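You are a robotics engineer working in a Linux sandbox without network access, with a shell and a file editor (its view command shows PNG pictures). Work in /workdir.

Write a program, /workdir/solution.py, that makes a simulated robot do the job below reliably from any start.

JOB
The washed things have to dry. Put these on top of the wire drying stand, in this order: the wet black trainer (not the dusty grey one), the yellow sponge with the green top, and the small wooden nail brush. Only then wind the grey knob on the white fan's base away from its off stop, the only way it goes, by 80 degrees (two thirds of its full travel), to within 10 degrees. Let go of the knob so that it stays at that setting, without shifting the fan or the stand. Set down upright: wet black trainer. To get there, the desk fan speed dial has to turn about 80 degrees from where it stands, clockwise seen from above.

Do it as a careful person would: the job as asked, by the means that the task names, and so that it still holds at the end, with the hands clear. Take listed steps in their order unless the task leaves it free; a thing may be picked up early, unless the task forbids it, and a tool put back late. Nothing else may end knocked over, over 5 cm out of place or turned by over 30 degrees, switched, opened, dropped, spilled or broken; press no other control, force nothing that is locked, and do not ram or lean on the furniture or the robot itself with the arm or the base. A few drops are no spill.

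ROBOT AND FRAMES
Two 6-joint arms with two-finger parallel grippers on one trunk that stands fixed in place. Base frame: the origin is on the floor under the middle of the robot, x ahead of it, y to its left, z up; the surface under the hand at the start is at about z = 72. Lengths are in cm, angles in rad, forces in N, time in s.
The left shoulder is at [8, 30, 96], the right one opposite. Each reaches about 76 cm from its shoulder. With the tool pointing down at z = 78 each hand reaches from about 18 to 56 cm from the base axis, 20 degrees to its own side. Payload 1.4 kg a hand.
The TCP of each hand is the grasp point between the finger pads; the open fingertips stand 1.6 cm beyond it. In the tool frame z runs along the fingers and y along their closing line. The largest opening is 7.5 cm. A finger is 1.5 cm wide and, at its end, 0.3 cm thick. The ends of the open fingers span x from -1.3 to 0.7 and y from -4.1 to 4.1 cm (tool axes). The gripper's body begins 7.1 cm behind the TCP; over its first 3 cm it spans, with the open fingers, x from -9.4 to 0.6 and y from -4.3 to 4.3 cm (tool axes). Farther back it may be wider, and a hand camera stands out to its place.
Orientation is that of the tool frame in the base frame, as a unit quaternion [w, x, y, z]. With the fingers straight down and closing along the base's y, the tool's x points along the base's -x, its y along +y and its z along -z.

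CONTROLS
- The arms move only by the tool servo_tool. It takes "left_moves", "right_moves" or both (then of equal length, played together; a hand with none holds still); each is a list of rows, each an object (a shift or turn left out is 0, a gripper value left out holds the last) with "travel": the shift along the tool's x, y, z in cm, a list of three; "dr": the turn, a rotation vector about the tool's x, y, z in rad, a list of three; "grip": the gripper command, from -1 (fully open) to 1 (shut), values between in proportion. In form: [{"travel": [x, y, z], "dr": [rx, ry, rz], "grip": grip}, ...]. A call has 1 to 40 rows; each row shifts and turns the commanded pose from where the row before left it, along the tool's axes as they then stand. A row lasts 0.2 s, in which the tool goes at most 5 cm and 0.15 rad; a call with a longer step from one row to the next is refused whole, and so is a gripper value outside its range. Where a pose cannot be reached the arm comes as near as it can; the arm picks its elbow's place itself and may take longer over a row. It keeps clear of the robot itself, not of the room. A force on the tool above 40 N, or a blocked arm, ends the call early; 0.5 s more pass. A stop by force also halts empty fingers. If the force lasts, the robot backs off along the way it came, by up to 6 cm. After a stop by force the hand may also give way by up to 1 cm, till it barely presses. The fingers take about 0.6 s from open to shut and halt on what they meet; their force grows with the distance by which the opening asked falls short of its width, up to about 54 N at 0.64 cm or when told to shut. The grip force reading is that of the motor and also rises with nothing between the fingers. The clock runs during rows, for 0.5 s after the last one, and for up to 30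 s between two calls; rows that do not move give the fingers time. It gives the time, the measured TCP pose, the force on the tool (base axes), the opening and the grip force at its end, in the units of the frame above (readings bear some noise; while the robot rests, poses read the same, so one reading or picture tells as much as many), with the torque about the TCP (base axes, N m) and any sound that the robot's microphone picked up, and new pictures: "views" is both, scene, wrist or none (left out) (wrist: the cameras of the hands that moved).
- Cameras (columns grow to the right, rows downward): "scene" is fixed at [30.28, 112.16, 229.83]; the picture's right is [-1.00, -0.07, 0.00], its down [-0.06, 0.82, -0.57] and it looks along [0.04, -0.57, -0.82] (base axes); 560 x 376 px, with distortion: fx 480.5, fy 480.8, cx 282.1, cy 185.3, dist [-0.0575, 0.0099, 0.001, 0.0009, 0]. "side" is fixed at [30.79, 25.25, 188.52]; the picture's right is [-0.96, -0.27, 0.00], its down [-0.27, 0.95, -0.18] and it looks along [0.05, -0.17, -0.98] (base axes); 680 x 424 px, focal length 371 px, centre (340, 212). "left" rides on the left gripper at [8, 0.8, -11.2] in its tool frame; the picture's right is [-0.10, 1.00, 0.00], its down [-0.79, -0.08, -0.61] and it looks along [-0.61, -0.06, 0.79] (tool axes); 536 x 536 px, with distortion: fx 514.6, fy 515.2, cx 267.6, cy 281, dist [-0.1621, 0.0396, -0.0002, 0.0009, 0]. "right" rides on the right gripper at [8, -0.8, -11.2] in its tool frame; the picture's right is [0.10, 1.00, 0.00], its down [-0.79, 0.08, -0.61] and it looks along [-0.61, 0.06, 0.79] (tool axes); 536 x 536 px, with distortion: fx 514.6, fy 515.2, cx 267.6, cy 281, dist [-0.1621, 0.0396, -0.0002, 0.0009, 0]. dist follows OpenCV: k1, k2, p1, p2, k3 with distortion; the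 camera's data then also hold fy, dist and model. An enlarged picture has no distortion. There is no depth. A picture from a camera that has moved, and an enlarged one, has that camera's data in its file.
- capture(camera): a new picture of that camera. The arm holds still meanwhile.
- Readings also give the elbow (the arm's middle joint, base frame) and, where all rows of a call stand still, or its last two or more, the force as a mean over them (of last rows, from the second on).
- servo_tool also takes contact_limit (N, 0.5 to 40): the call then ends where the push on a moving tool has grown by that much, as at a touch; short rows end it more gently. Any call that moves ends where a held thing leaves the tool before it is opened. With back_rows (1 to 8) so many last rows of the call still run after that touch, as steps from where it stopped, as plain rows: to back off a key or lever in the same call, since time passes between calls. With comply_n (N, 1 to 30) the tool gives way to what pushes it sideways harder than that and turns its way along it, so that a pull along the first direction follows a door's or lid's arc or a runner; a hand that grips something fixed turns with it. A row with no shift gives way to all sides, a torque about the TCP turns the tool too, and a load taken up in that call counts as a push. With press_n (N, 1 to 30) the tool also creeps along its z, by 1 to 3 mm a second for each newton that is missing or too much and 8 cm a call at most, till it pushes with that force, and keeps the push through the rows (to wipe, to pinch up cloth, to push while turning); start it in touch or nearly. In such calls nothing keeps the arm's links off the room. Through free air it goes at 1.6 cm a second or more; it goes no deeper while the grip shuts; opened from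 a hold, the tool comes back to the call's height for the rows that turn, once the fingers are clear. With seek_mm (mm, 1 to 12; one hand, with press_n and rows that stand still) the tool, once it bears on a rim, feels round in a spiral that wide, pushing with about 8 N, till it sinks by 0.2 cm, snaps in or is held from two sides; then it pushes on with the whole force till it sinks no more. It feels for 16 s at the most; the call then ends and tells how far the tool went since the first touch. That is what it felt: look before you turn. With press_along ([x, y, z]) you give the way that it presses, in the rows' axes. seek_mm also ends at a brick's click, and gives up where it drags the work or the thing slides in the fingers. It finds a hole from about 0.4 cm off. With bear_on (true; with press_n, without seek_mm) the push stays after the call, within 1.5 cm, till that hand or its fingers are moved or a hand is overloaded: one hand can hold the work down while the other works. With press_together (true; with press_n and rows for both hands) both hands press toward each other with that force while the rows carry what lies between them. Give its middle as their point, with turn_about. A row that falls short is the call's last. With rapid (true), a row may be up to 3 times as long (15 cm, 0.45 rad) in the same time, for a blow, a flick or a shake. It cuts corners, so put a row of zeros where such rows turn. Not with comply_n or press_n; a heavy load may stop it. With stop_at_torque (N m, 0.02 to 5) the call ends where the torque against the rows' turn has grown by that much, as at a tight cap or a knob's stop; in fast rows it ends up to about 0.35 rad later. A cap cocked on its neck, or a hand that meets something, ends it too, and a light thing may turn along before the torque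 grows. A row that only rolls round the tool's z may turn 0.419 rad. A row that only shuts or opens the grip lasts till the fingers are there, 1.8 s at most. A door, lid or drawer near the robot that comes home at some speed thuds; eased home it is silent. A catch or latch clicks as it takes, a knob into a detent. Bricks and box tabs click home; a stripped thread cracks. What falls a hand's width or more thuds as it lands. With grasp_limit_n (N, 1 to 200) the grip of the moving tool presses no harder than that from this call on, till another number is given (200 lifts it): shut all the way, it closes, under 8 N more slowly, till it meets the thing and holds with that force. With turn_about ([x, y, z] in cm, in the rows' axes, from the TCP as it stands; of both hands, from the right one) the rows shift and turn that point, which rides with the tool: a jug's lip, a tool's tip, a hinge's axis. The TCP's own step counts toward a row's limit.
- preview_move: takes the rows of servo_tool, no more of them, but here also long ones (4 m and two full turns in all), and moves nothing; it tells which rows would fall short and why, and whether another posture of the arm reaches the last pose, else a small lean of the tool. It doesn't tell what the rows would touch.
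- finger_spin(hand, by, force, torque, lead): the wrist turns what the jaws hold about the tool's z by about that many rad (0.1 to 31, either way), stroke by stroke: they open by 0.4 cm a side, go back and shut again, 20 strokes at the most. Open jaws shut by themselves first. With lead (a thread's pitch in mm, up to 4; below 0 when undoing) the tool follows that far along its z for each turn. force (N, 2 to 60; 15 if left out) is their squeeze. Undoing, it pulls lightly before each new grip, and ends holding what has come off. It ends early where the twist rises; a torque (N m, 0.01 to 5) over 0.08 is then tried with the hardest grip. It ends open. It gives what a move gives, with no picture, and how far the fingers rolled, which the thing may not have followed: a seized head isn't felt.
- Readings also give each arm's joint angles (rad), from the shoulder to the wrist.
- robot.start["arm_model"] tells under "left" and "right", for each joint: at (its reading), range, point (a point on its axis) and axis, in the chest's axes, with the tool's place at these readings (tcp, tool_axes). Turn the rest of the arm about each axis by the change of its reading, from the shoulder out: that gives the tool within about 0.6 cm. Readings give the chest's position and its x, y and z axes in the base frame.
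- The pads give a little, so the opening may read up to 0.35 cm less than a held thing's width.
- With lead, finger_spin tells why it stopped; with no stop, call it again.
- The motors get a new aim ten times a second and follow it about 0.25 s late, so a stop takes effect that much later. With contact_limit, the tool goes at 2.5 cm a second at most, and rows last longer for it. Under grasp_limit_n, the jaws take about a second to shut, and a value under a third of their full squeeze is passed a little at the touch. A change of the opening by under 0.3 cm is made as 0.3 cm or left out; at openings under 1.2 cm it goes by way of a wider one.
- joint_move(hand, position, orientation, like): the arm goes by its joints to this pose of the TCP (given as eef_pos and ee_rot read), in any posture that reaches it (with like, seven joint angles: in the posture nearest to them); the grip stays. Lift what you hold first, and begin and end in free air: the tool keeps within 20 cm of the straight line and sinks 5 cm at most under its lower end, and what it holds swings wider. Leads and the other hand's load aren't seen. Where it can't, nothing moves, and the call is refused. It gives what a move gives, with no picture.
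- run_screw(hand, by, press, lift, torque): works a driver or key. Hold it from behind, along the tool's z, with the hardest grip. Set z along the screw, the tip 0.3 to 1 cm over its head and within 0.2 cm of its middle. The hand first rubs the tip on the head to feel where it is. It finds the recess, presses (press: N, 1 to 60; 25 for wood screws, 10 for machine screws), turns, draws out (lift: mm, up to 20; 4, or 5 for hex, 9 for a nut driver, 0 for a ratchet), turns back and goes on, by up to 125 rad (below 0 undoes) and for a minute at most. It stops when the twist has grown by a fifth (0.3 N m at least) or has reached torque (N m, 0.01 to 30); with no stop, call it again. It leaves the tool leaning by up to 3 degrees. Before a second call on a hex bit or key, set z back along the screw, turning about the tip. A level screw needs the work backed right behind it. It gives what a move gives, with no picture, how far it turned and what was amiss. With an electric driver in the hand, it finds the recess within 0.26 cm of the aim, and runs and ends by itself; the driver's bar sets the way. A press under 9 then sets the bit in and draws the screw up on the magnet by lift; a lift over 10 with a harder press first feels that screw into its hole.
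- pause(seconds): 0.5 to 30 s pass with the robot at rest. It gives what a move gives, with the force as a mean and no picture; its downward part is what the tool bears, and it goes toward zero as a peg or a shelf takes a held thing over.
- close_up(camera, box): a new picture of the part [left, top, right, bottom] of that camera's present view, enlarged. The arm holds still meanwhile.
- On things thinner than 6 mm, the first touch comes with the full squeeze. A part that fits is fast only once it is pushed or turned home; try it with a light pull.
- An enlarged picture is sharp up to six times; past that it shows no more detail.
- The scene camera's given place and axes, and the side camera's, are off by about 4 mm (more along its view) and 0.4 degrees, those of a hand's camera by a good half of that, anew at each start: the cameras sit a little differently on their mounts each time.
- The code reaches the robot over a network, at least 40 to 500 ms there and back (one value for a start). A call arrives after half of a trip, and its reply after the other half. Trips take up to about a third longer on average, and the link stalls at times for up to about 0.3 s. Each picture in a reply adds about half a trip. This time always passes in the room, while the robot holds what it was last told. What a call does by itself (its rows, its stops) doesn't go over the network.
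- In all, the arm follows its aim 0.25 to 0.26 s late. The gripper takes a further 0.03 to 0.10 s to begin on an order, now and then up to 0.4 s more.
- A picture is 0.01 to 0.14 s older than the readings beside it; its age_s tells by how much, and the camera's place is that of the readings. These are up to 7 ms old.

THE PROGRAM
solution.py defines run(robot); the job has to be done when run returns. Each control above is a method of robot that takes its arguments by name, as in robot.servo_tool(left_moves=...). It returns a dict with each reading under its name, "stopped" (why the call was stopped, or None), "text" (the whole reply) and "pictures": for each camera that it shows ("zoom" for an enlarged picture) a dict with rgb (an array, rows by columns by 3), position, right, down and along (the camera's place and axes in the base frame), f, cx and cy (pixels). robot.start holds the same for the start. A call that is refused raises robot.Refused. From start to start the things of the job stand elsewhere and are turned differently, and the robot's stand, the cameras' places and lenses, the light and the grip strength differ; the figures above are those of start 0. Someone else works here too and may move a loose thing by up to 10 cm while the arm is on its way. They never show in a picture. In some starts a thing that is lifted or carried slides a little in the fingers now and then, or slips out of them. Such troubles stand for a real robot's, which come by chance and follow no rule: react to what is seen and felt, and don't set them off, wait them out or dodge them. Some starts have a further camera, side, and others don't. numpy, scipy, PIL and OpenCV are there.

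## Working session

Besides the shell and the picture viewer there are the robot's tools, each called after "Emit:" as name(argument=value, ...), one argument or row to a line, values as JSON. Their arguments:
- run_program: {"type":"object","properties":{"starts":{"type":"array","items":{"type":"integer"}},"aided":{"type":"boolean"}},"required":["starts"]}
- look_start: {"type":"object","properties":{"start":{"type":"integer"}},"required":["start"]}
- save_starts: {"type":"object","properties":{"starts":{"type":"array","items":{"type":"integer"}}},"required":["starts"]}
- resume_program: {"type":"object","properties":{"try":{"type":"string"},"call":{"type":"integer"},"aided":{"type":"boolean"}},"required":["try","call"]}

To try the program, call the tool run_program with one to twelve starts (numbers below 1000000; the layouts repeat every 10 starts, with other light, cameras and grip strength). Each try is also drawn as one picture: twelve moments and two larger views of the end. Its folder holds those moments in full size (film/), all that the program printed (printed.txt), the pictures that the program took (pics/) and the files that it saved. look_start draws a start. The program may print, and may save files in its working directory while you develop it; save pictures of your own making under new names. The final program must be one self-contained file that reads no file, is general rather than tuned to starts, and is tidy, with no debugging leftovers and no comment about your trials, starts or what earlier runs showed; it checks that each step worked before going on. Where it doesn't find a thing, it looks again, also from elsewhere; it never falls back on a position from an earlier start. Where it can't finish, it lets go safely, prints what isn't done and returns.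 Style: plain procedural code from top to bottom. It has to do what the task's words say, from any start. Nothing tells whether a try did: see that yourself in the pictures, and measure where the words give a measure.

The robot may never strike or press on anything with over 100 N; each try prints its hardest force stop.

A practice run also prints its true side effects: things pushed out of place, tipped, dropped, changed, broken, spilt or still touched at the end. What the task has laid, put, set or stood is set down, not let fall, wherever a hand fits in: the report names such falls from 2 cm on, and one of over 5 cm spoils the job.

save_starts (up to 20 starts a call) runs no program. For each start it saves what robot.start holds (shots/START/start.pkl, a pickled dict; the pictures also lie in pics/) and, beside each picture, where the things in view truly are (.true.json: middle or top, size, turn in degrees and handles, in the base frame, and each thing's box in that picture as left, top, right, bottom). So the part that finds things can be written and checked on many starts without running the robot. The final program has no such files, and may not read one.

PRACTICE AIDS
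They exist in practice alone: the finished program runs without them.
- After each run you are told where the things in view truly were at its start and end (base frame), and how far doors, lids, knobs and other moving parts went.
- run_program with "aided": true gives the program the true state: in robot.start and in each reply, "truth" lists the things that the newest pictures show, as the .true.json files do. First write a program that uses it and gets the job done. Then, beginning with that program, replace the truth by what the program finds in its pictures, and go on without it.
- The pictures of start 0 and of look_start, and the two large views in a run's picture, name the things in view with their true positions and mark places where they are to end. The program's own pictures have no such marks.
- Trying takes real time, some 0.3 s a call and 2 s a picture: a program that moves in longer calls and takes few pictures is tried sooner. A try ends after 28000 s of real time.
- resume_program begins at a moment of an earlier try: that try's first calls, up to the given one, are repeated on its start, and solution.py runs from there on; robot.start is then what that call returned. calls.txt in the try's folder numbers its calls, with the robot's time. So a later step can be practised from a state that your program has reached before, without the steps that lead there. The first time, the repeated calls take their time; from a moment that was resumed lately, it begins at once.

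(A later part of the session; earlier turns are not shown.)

```bash
cd /workdir && cp solution.py v/first_full.py; grep -v "path" runs/010_start4/log.txt | cut -c1-150 | sed 's/  */ /g' | awk '/== grip trainer/{c=1} c' | awk 'NR<=400' | grep -vE "grip -1.00 2[01]" | awk '/== grip trainer/{s=1} /== grip brush/{s=0} /fit foot/{s=1} s' | head -175
```

```text
== grip trainer ('left', '27.8 31.7 77.6 44.1 -8.0 12.0', 2.2)
 26.1 l n7 26.6 30.8 85.6 44.2 -8.2 12.0 w 7.49 F [2 2 1] 
 fit trainer #2 q 0.74 up [0. 0.] moved 1.7 err [ 0.4 0.4 -0.4 1.3] tilt 0
 29.6 l n6 28.9 31.3 81.3 46.8 -8.0 12.0 w 7.49 F [-3 -1 2] 
 fit trainer #3 q 0.64 up [0. 0.] moved 0.7 err [0.2 0.3 0.3 1.6] tilt 0
 31.3 l n1 28.6 31.2 81.5 47.6 -7.9 11.6 w 7.49 F [ 2 1 -2] 
 32.3 l n1 28.5 31.2 81.8 47.9 -8.0 11.7 w 7.49 F [ 1 0 -2] 
 33.5 l n1 grip -0.17 28.5 31.2 81.8 47.9 -7.9 11.9 w 4.42 F [ 1 0 -1] 
 36.0 l n4 29.4 31.6 78.2 48.0 -8.2 12.2 w 4.42 F [1 0 2] 
 37.0 l n1 29.1 31.7 77.9 47.7 -8.0 12.2 w 4.38 F [-2 -3 4] 
 fit trainer #4 q 0.68 up [0. 0.] moved 2.3 err [-0.7 -0.3 2.3 1.2] tilt 0
 39.7 l n6 27.6 30.7 85.2 47.4 -7.5 11.3 w 4.42 F [ 0 2 -3] 
 42.8 l n8 21.2 32.9 100.1 10.2 0.2 14.9 w 4.42 F [ 0 -2 -4] 
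 search trainer #6 q 0.75 (array([31.9, 36.2, 72. ]), array([0., 0., 1.])) err [-0.8 0.1 0. -1.5] tilt 0
== grip trainer ('left', '27.7 31.6 77.6 44.5 -8.0 12.0', 2.2)
 51.0 l n7 27.0 30.8 86.1 44.3 -8.3 12.5 w 7.49 F [3 2 2] 
 fit trainer #7 q 0.76 up [0. 0.] moved 1.9 err [ 0.6 0.6 -0.8 1.1] tilt 0
 54.8 l n6 29.0 31.4 80.8 46.5 -8.3 12.1 w 7.49 F [-4 1 2] 
 fit trainer #8 q 0.62 up [0. 0.] moved 1.6 err [0.2 0.3 0.7 2.2] tilt 0
 56.7 l n2 28.3 31.2 81.8 48.4 -7.3 11.2 w 7.49 F [0 2 0] 
 57.7 l n1 28.7 31.2 82.3 48.5 -7.7 11.7 w 7.49 F [ 0 1 -2] 
 59.0 l n1 grip -0.17 28.7 31.2 82.3 48.5 -7.9 11.9 w 4.42 F [ 0 0 -3] 
 61.5 l n5 29.5 31.4 78.8 48.4 -8.3 12.9 w 4.42 F [0 0 1] 
 62.6 l n1 29.0 31.4 78.2 48.1 -8.3 12.1 w 4.42 F [ 1 -1 2] 
 fit trainer #9 q 0.67 up [0. 0.] moved 1.9 err [-0.7 -0.3 2.2 1.1] tilt 0
 truth wet trainer [30.9, 37.2, 77.7] 50.0 3 
 64.6 l n1 grip 1.00 29.7 31.3 78.4 47.6 -9.9 12.9 w 0.67 F [0 0 1] STOP stopped in row 1 (left hand): the force on the tool passed its limit at 40 
 truth wet trainer [29.1, 37.1, 80.8] 50.0 6 
 66.3 l n4 28.1 31.2 81.6 48.5 -7.1 10.2 w 0.67 F [ 0 -1 -5] 
 truth wet trainer [30.0, 37.2, 81.5] 50.0 5 
 67.6 l n2 28.9 31.3 82.3 48.3 -8.1 11.3 w 0.67 F [ 0 0 -5] 
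== spot trainer 47.1 6.0 90.6 -2.5 -8.0 12.0 1.4
 truth wet trainer [52.4, 9.3, 94.1] 0.0 7 
 73.8 l n19 47.0 6.4 94.8 -1.8 -6.4 12.3 w 0.67 F [-10 5 -7] 
 fit stand #13 q 0.71 up [0. 0.] moved 0.3 err [0.2 0.1 0. 0.4] tilt 0
 truth wet trainer [51.9, 9.3, 92.5] 0.0 8 
 77.1 l n11 46.5 6.5 93.4 -2.1 -5.9 10.0 w 0.67 F [-7 4 -4] STOP stopped in row 4 (left hand): the force on the tool changed by as much as w 
 truth wet trainer [51.5, 9.6, 91.9] 0.0 9 
 78.4 l n8 46.1 6.7 92.9 -1.8 -5.4 8.7 w 0.67 F [-6 2 -4] STOP stopped in row 2 (left hand): the force on the tool changed by as much as w 
 truth wet trainer [51.4, 9.4, 91.3] 0.0 9 
 79.7 l n7 46.0 6.6 92.3 -1.9 -5.7 8.5 w 0.67 F [-4 2 -2] STOP stopped in row 2 (left hand): the force on the tool changed by as much as w 
 truth wet trainer [51.5, 9.4, 91.3] 0.0 8 
 81.0 l n6 46.2 6.6 92.2 -1.8 -6.0 8.7 w 0.67 F [-5 3 -2] STOP stopped in row 2 (left hand): the force on the tool changed by as much as w 
 truth wet trainer [51.2, 9.5, 90.3] 4.0 0 
 82.7 l n1 grip -0.17 46.1 6.6 92.2 -1.8 -5.8 8.7 w 4.38 F [ 0 0 -1] 
 84.9 l n8 45.5 6.8 98.7 -2.1 -5.9 8.8 w 4.38 F [-4 2 -2] 
 fit trainer #14 q 0.67 up [ 1. -1.] moved 12.5 err [-8.4 -0.7 -2.2 -4.4] tilt 0
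 89.9 l n14 21.0 32.9 100.1 10.2 0.3 15.3 w 4.38 F [ 2 -2 3] 
 fit trainer #16 q 0.72 up [ 2. -1.] moved 8.9 err [-0.6 -0. 0.1 1.1] tilt 0
== grip sponge ('right', '29.1 -14.1 74.3 104.1 0.0 28.0', 3.5)
 100.7 r n18 29.9 -17.4 82.3 103.7 0.1 27.8 w 7.49 F [-4 -1 0] 
 fit sponge #17 q 0.88 up [0. 0.] moved 1.6 err [0.4 1.1 0.5 3.4] tilt None
 104.2 r n5 29.4 -13.9 78.9 107.8 0.2 27.9 w 7.49 F [-3 -2 2] 
 fit sponge #18 q 0.83 up [0. 0.] moved 0.5 err [0.2 1.4 0.1 3.3] tilt None
 105.9 r n1 29.8 -13.5 78.5 107.9 -0.7 28.1 w 7.49 F [ 0 -1 2] 
 106.9 r n1 29.7 -13.6 78.4 107.5 -0.3 28.2 w 7.49 F [0 0 2] 
 108.0 r n1 grip -1.00 29.7 -13.6 78.4 107.5 -0.3 28.2 w 7.49 F [1 1 2] 
 110.5 r n5 29.1 -12.6 74.3 107.5 0.1 28.2 w 7.49 F [1 0 2] 
 fit sponge #19 q 0.57 up [0. 0.] moved 0.9 err [-0.1 1. 0.2 7.3] tilt None
 truth sponge [28.9, -14.1, 73.6] 
 115.2 r n1 grip 1.00 28.9 -12.7 74.3 107.5 0.4 28.1 w 3.87 F [ 0 -1 3] 
 truth sponge [28.5, -14.3, 76.8] 
 117.0 r n5 28.7 -12.9 77.8 107.2 1.3 27.7 w 3.46 F [ 0 1 -2] 
 truth sponge [29.1, -14.1, 77.3] 
 118.1 r n1 29.1 -12.6 78.4 107.4 0.1 27.8 w 3.46 F [ 0 -1 -4] 
== spot sponge 55.0 -5.4 87.0 11.9 0.0 28.0 4.5
 truth sponge [54.7, -5.4, 91.0] 
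 126.1 r n24 55.1 -5.1 92.4 12.8 0.8 29.6 w 3.46 F [-9 -5 -2] 
 truth sponge [54.5, -5.7, 89.6] 
 127.4 r n2 55.0 -5.5 90.9 11.9 -0.2 27.8 w 3.46 F [-8 -4 -2] 
 fit stand #23 q 0.84 up [0. 0.] moved 0.4 err [ 0.1 0.2 0. -0. ] tilt 0
 130.6 r n10 55.0 -5.4 90.9 11.7 -0.3 27.7 w 3.46 F [-1 -1 -1] STOP stopped in row 3 (right hand): the force on the tool changed by as much as 
 truth sponge [54.6, -6.3, 86.4] 
 131.8 r n1 grip -1.00 55.0 -5.4 90.9 11.7 -0.3 27.7 w 7.46 F [-1 -1 0] 
 134.3 r n8 52.2 -6.3 97.8 11.5 -0.6 26.4 w 7.46 F [-5 -4 -6] 
 fit sponge #24 q 0.94 up [0. 0.] moved 1.4 err [-0.2 0.4 1.3 3.8] tilt None
 139.3 r n15 21.0 -32.7 100.5 -10.3 0.3 16.1 w 7.46 F [2 2 1] 
 fit sponge #26 q 0.72 up [0. 0.] moved 0.8 err [-0.2 0.2 0. 2.5] tilt None
 fit foot #37 q 0.86 up [-2. 0.] moved 2.7 err [1. 0.4 0.6 2.2] tilt None
 fit knob #39 q 0.95 up [-2. 1.] moved 0.3 err [0.6 0.4 0.5 1.2] tilt None
 202.0 r n10 52.6 -30.0 80.9 -37.1 0.5 47.5 w 7.46 F [-4 0 2] 
 fit foot #40 q 0.63 up [-2. 2.] moved 1.1 err [ 0.8 -0.5 0.9 1.6] tilt None
 fit knob #42 q 0.78 up [-1. 2.] moved 6.7 err [ 5.8 -4. -1.2 -12.2] tilt None
 207.0 r n1 grip -0.17 52.6 -30.0 80.7 -37.2 0.2 46.9 w 4.48 F [-2 0 0] 
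 209.6 r n8 53.9 -32.2 77.6 -25.4 -0.4 66.9 w 4.48 F [-2 1 4] 
 210.6 r n1 54.0 -32.4 77.7 -25.2 -0.8 67.6 w 4.48 F [-3 1 3] 
 212.2 r n4 56.3 -33.4 77.6 -27.0 -0.8 67.8 w 4.48 F [-6 1 3] 
 213.3 r n1 56.3 -33.3 77.6 -27.5 -0.5 67.6 w 4.48 F [-2 0 0] 
 214.3 r n1 56.3 -33.3 77.6 -27.5 -0.5 67.6 w 4.48 F [ 0 -1 0] 
 215.3 r n1 56.3 -33.4 77.6 -27.4 -0.4 67.6 w 4.48 F [3 1 0] 
 truth desk fan speed dial [56.3, -33.1, 76.7] 0.0
 218.4 r n1 grip 1.00 56.2 -33.5 77.6 -27.9 -0.1 67.7 w 3.07 F [0 0 0] 
 truth desk fan speed dial [56.4, -33.2, 76.9] 19.3
 222.2 r n15 56.1 -33.2 77.5 -47.5 1.1 67.8 w 3.07 F [-5 -2 1] 
 truth desk fan speed dial [56.3, -33.1, 76.7] 19.3
 223.5 r n1 grip -0.17 56.0 -33.2 77.3 -47.4 0.1 67.2 w 4.38 F [-4 -1 1] 
 226.9 r n13 56.6 -33.1 77.6 -27.8 -0.6 68.2 w 4.38 F [ 3 0 -3] 
 228.0 r n1 56.3 -33.4 77.6 -27.2 -0.0 67.7 w 4.38 F [ 3 2 -3] 
 229.0 r n1 56.1 -33.4 77.6 -27.2 -0.6 67.6 w 4.38 F [ 3 0 -1] 
 231.5 r n1 grip 1.00 56.1 -33.3 77.6 -27.0 -0.5 67.5 w 3.1 F [3 0 0] 
 truth desk fan speed dial [56.3, -33.2, 76.9] 40.7
 235.6 r n16 56.1 -33.2 77.5 -46.9 0.6 67.2 w 3.07 F [-5 0 0] 
 truth desk fan speed dial [56.3, -33.1, 76.7] 41.0
 236.8 r n1 grip -0.17 55.9 -33.2 77.3 -47.2 -0.4 66.5 w 4.38 F [-3 -1 0] 
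 240.3 r n13 56.5 -33.1 77.6 -27.9 -0.5 68.5 w 4.38 F [ 4 0 -4] 
 241.3 r n1 56.3 -33.5 77.6 -27.4 -0.5 67.9 w 4.38 F [-1 0 -1] 
 242.4 r n1 56.2 -33.4 77.6 -27.3 -0.6 67.7 w 4.38 F [ 2 -1 -6] 
 245.0 r n1 grip 1.00 56.2 -33.4 77.6 -27.1 -0.6 67.7 w 3.07 F [1 0 0] 
 truth desk fan speed dial [56.4, -33.2, 77.0] 62.0
 249.1 r n16 56.2 -33.2 77.6 -47.2 0.9 67.1 w 3.07 F [-4 -1 1] 
 truth desk fan speed dial [56.3, -33.1, 76.7] 60.0
 250.3 r n1 grip -0.17 55.9 -33.1 77.3 -47.0 0.2 66.8 w 4.38 F [-3 0 0] 
 253.7 r n13 56.4 -33.2 77.5 -28.3 -0.6 67.9 w 4.38 F [ 3 0 -1] 
 254.8 r n1 56.2 -33.3 77.6 -27.3 -0.7 67.4 w 4.38 F [ 5 1 -3] 
 257.3 r n1 grip 1.00 56.1 -33.4 77.6 -26.9 -0.8 67.4 w 3.14 F [2 2 0] 
 truth desk fan speed dial [56.4, -33.1, 76.8] 75.4
 261.4 r n16 56.1 -33.1 77.4 -46.2 0.6 67.0 w 3.17 F [-2 -1 0] 
 truth desk fan speed dial [56.4, -33.1, 76.7] 75.3
 262.6 r n1 grip -0.17 55.9 -33.2 77.4 -46.7 0.1 66.9 w 4.35 F [-4 -1 1] 
 265.7 r n11 52.5 -30.5 80.2 -37.6 -1.3 46.9 w 4.35 F [-2 0 -4] 
 266.9 r n1 grip -1.00 52.5 -30.5 80.2 -37.6 -1.3 46.9 w 7.46 F [ 1 0 -3] 
 269.2 r n5 53.1 -30.6 82.1 -37.6 1.5 48.9 w 7.46 F [-3 0 2] 
 270.5 r n2 52.7 -30.5 80.8 -37.5 -0.2 47.1 w 7.46 F [-4 -1 2] 
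 fit foot #47 q 0.63 up [-1. 1.] moved 0.8 err [ 0.4 -0.1 1.1 1.8] tilt None
 fit knob #49 q 0.73 up [0. 1.] moved 4.8 err [ 3.4 -2.3 0.1 -38.5] tilt None
 276.2 r n10 48.9 -26.9 85.3 -38.4 -0.6 21.6 w 7.46 F [-6 0 -1] 
 fit foot #50 q 0.82 up [-2. 0.] moved 0.8 err [0.8 0.4 0.9 2.6] tilt None
 fit knob #52 q 0.86 up [-2. -0.] moved 0.4 err [0.4 0.4 0.8 2.8] tilt None
 282.5 r n13 21.1 -33.1 99.8 -9.6 -0.1 13.6 w 7.46 F [ 0 2 -2] 
cpu 50.176991724
```

```bash
cd /workdir && ls && cat build.sh && wc -l src/*.py && cat src/1_head.py src/2_shapes.py
```

```text
base.py
build.sh
calib0.py
calib1.py
dv.py
exp.py
fit_trainer.py
lg.sh
mc.py
o1.txt
o2.txt
pics
runs
sheet.py
shots
solution.py
src
start0
t1.py
t2.py
t3.py
t4.py
tones.pkl
trainer_fit.pkl
v
#!/bin/bash
# build.sh dev [extra.py] | final
cd /workdir
if [ "$1" = final ]; then cat src/[1-9]_*.py | grep -v '#DEV' > solution.py
else cat src/[1-9]_*.py $2 src/dev.py > solution.py; fi
python3 -c "import ast;ast.parse(open('solution.py').read())" && wc -l solution.py
  111 src/1_head.py
  118 src/2_shapes.py
  263 src/3_vision.py
  174 src/4_plan.py
   93 src/5_motion.py
  127 src/6_job.py
   71 src/dev.py
  957 total
"""Put the wet trainer, the sponge and the nail brush on the drying stand, then set the fan's knob.

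Lengths are in cm and angles in rad. Things are found by fitting simple solid models to the
pictures: roughly with the fixed cameras, then finely with the camera of the hand that is to
take them. A thing's "place" is a 4 x 4 matrix. A hand's pose is a "station": x, y, z, heading,
sideways roll and forward lean of the fingers.
"""
from itertools import product
from types import SimpleNamespace

import cv2
import numpy as np
from scipy.optimize import minimize
from scipy.spatial import ConvexHull
from scipy.spatial.transform import Rotation

DEG = np.pi / 180
UP = np.array([0.0, 0.0, 1.0])
TABLE_Z = 72.0
STAND_Z = TABLE_Z + 12.8
OPEN = 7.5
SHOULDERS = {"left": np.array([6.0, 30.0, 96.0]), "right": np.array([6.0, -30.0, 96.0])}
PARKED = {"left": np.array([21, 33, 100, 10 * DEG, 0, 15 * DEG]),
          "right": np.array([21, -33, 100, -10 * DEG, 0, 15 * DEG])}


class Unfinished(Exception):
    """The job cannot be carried on."""


# ---------------------------------------------------------------- geometry

def unit(angle):
    return np.stack([np.cos(angle), np.sin(angle), 0 * angle], -1)


def wrap(angle, period=2 * np.pi):
    return (angle + period / 2) % period - period / 2


def dot(a, b):
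    return (a * b).sum(-1)


def turn(vector):
    return cv2.Rodrigues(np.asarray(vector, float))[0]


def bearing(vector):
    return np.arctan2(vector[..., 1], vector[..., 0])


def place_at(position, axes):
    place = np.eye(4)
    place[:3, :3], place[:3, 3] = axes, position
    return place


def apply(place, points):
    return np.asarray(points) @ place[:3, :3].T + place[:3, 3]


def nudged(place, shift, spin, pivot):
    """The place turned by a rotation vector about the pivot, and shifted."""
    axes = turn(spin)
    return place_at(pivot + shift - axes @ pivot, axes) @ place


def tool_axes(stations):
    angles = np.asarray(stations)[..., 3:] * [1, 1, -1] + [0, 0, np.pi]
    return Rotation.from_euler("ZXY", angles).as_matrix()


def tool_place(station):
    return place_at(station[:3], tool_axes(station))


def station_of(place):
    heading, roll, pitch = Rotation.from_matrix(place[:3, :3]).as_euler("ZXY")
    return np.array([*place[:3, 3], heading, roll, wrap(np.pi - pitch)])


def raised(stations, height):
    return stations + np.array([0, 0, height, 0, 0, 0])


def backed(grip, height):
    """Above a grip, and drawn back along the fingers so that their camera has it in view."""
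    back = max(0, height - 2) * np.tan(grip[5]) * unit(grip[3])
    return raised(grip, height) - [*back, 0, 0, 0]


def route(stations, step):
    """Stations along the straight legs between the given ones, about step cm apart."""
    path = [stations[0]]
    for a, b in zip(stations, stations[1:]):
        length = max(np.linalg.norm((b - a)[:3]), 25 * np.linalg.norm((b - a)[3:]), 0.01)
        path.extend(np.linspace(a, b, int(np.ceil(length / step)) + 1)[1:])


def climb(score, steps, trials):
    """Maximise score, starting from zero with these step sizes; return the argument and value."""
    ways = np.diag(np.array(steps, float))[np.flatnonzero(steps)]
    start = np.zeros(len(ways))
    best = minimize(lambda x: -score(x @ ways), start, method="Nelder-Mead",
                    options={"initial_simplex": np.vstack([start, np.eye(len(ways))]),
                             "maxfev": trials, "xatol": 0.02, "fatol": np.inf})
    return best.x @ ways, -best.fun


# ---------------------------------------------------------------- models
# A model is a list of convex parts, each with a colour. Its origin is the middle of its foot.

def block(xs, ys, zs):
    return np.array(list(product(xs, ys, zs)), float)


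def rounded(length, width, radius, zs):
    corners = block([radius - length / 2, length / 2 - radius],
                    [radius - width / 2, width / 2 - radius], zs)
    rim = radius * unit(np.arange(12) * 30 * DEG)
    points = (corners[:, None] + rim).reshape(-1, 3)
    return points[ConvexHull(points).vertices]


def lathe(centre, axis, *sections):
    """A solid of revolution about the x (0) or z (2) axis, from (offset, radius) sections."""
    circle = np.roll(unit(np.arange(16) * 22.5 * DEG), axis + 1, 1)
    return np.vstack([centre + np.eye(3)[axis] * at + radius * circle for at, radius in sections])


def trainer_model():
    # From heel to toe: x, the sole's two edges, the upper's height and its two edges.
    ribs = [(-11.4, -0.9, 0.5, 8.6, -0.3, 0.1), (-10.0, -2.9, 3.0, 8.5, -2.0, 1.6),
            (-7.0, -3.5, 3.5, 7.8, -2.7, 2.6), (-3.5, -3.4, 3.3, 8.0, -2.4, 2.0),
            (-0.5, -3.6, 3.2, 8.8, -2.3, 2.1), (3.0, -4.6, 4.4, 7.1, -1.7, 1.9),
            (6.0, -4.5, 4.7, 5.5, -2.5, 3.1), (9.5, -3.5, 4.2, 5.2, -1.4, 2.5),
            (12.0, -1.9, 3.0, 3.9, -1.0, 2.4), (13.2, 0.2, 1.2, 3.0, -0.3, 0.8)]
    sole, upper = [], []
    for x, right, left, height, top_right, top_left in ribs:
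        spring = np.interp(x, [6, 13], [0, 1.1])
        sole.append(block([x], [right, left], [spring, spring + 2]))
        upper.append(np.vstack([block([x], [right, left], [spring + 2]),
                                block([x], [top_right, top_left], [height])]))
    spans = [(0, 3), (2, 5), (4, 10)]
    opening = rounded(8.6, 4.0, 1.9, [7.9, 8.0]) + [-5.8, 0, 0]
    return ([("white", np.vstack(sole[a:b])) for a, b in spans]
            + [("charcoal", np.vstack(upper[a:b])) for a, b in spans] + [("black", opening)])


KNOB = np.array([-6.0, 0, 0])  # The fan faces along its own -x; the knob is at the front.
MODELS = {
    "trainer": trainer_model(),
    "sponge": [("yellow", rounded(9, 6, 0.6, [0, 2.4])), ("green", rounded(9, 6, 0.6, [2.4, 3.2]))],
    "brush": [("bristle", rounded(8.4, 2.8, 1.0, [0, 1.5])),
              ("wood", rounded(9.5, 3.6, 1.3, [1.5, 3.3]))],
    "stand": [("wires", block([-15.3, 15.3], [-12.8, 12.8], [12.6]))]
    + [("rod", block([x - 0.25, x + 0.25], [-12.8, 12.8], [12.4, 12.8])) for x in (-15, 15)]
    + [("rod", block([-15.3, 15.3], [y - 0.25, y + 0.25], [12.4, 12.8])) for y in (-12.5, 12.5)],
    "fan": [("casing", lathe([0, 0, 26.5], 0, (2, 5.5), (8, 5.3), (11.5, 4))),
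            ("cage", lathe([0, 0, 26.5], 0, (-7.5, 5), (-6, 11), (-3.15, 13.4), (1.5, 8))),
            ("blades", lathe([0, 0, 26.5], 0, (-4.2, 10.5), (-2, 10.5))),
            ("white", lathe([0, 0, 0], 2, (0, 10.2), (1.1, 10.2), (3.6, 3))),
            ("white", lathe(KNOB, 2, (1, 3.3), (3.6, 3.3))),
            ("white", lathe([0.5, 0, 0], 2, (3, 1.7), (13, 1.7))),
            ("spot", lathe(KNOB, 2, (3.6, 1.6), (5.05, 1.5)))],
    "knob": [("grey", lathe([0, 0, 0], 2, (3.6, 1.58), (4.85, 1.5), (5.0, 1.36))),
             ("grey", block([-0.9, 1.72], [-0.41, 0.41], [5.0, 5.8]))],
}
MODELS["foot"] = MODELS["fan"][3:]
CORNERS = {name: np.vstack([part for _, part in model]) for name, model in MODELS.items()}
TRUNK = block([-9, 15.5], [-42, 42], [83, 89.3])


def middle_of(name, place):
    return apply(place, (CORNERS[name].min(0) + CORNERS[name].max(0)) / 2)


def shifted_by(name, old, new):
    return np.linalg.norm(apply(new, CORNERS[name]) - apply(old, CORNERS[name]), axis=1).max()


def hand_balls(opening):
    """Balls (x, y, z, radius in tool axes) that stand in for the hand; the first six are tips."""
    finger = [(-0.3, 0.2, 1.1, 0.5), (-0.3, 0.5, -1.0, 0.8), (-2.2, 0.5, -1.3, 0.8),
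              (-0.6, 0.9, -3.6, 1.2), (-4.6, 0.9, -3.6, 1.2), (-0.8, 1.2, -6.0, 1.5),
              (-8.0, 1.2, -6.2, 1.5)]
    balls = [(x, side * (opening / 2 + y), z, r) for x, y, z, r in finger for side in (1, -1)]
    balls += [(x, y, -8.8, 2.0) for x in (-7.6, -4.4, -1.2) for y in (-3.2, 0, 3.2)]
    balls += [(-4.4, 0, -12.5, 3.4), (-4.4, 0, -17, 3.8), (1.5, 0, -14.5, 1.0),
              (4.8, 0, -12.9, 1.0), (8, 0, -11.2, 1.7)]
    return np.array(balls)


def hand_parts(opening):
    """Convex parts of the hand, in tool axes, that its own camera sees."""
    parts = [block([-9.4, 0.6], [-4.6, 4.6], [-9.5, -6.2])]
    for side in (1, -1):
        inner = side * opening / 2
        parts.append(np.vstack([block([-1.0, 0.4], [inner, inner + side * 0.3], [1.6]),
                                block([-9.4, 0.6], [inner, inner + side * 2.4], [-5.3, -7.1])]))
    return parts


def arm_posture(hand, stations):
    """Balls for the arm's links at these stations, and the reach (cm) that it has to spare."""
    upper, fore = 26.39, 25.23
    axes = tool_axes(stations)
    wrist = stations[:, :3] - axes @ [4.44, 0, 16.61]
    swing = bearing(wrist - SHOULDERS[hand])
    out, across = unit(swing), unit(swing + np.pi / 2)
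    pitch = np.arctan2(dot(axes[..., 2], out), axes[:, 2, 2]) % (2 * np.pi)
    link = np.sin(pitch)[:, None] * out + np.cos(pitch)[:, None] * UP
    back = np.cross(across, link)
    roll = np.arctan2(dot(axes[..., 0], np.cross(axes[..., 2], back)), dot(axes[..., 0], back))
    shoulder, joint = SHOULDERS[hand] + 2 * out, wrist - 7.41 * link
    ahead, above = dot(joint - shoulder, out), (joint - shoulder)[:, 2]
    span = np.hypot(ahead, above)
    bend = np.arccos(np.clip((span ** 2 - upper ** 2 - fore ** 2) / (2 * upper * fore), -1, 1))
    lift = np.arctan2(ahead, above) - np.arctan2(fore * np.sin(bend), upper + fore * np.cos(bend))
    elbow = shoulder + upper * (np.sin(lift)[:, None] * out + np.cos(lift)[:, None] * UP)
    leeway = np.min([1.536 - abs(pitch - lift - bend - 0.241), 2.06 - abs(roll), 2.81 - bend,
                     1.536 + lift, 1.4 - abs(np.arcsin(dot(axes[..., 2], across)))], 0)
    links = [wrist - 6.5 * back, wrist, *np.linspace(joint, elbow, 6),
             *np.linspace(elbow, shoulder, 6)[1:], shoulder - 4 * UP]
    return np.stack(links, 1), np.minimum(upper + fore - span, 15 * leeway)
```

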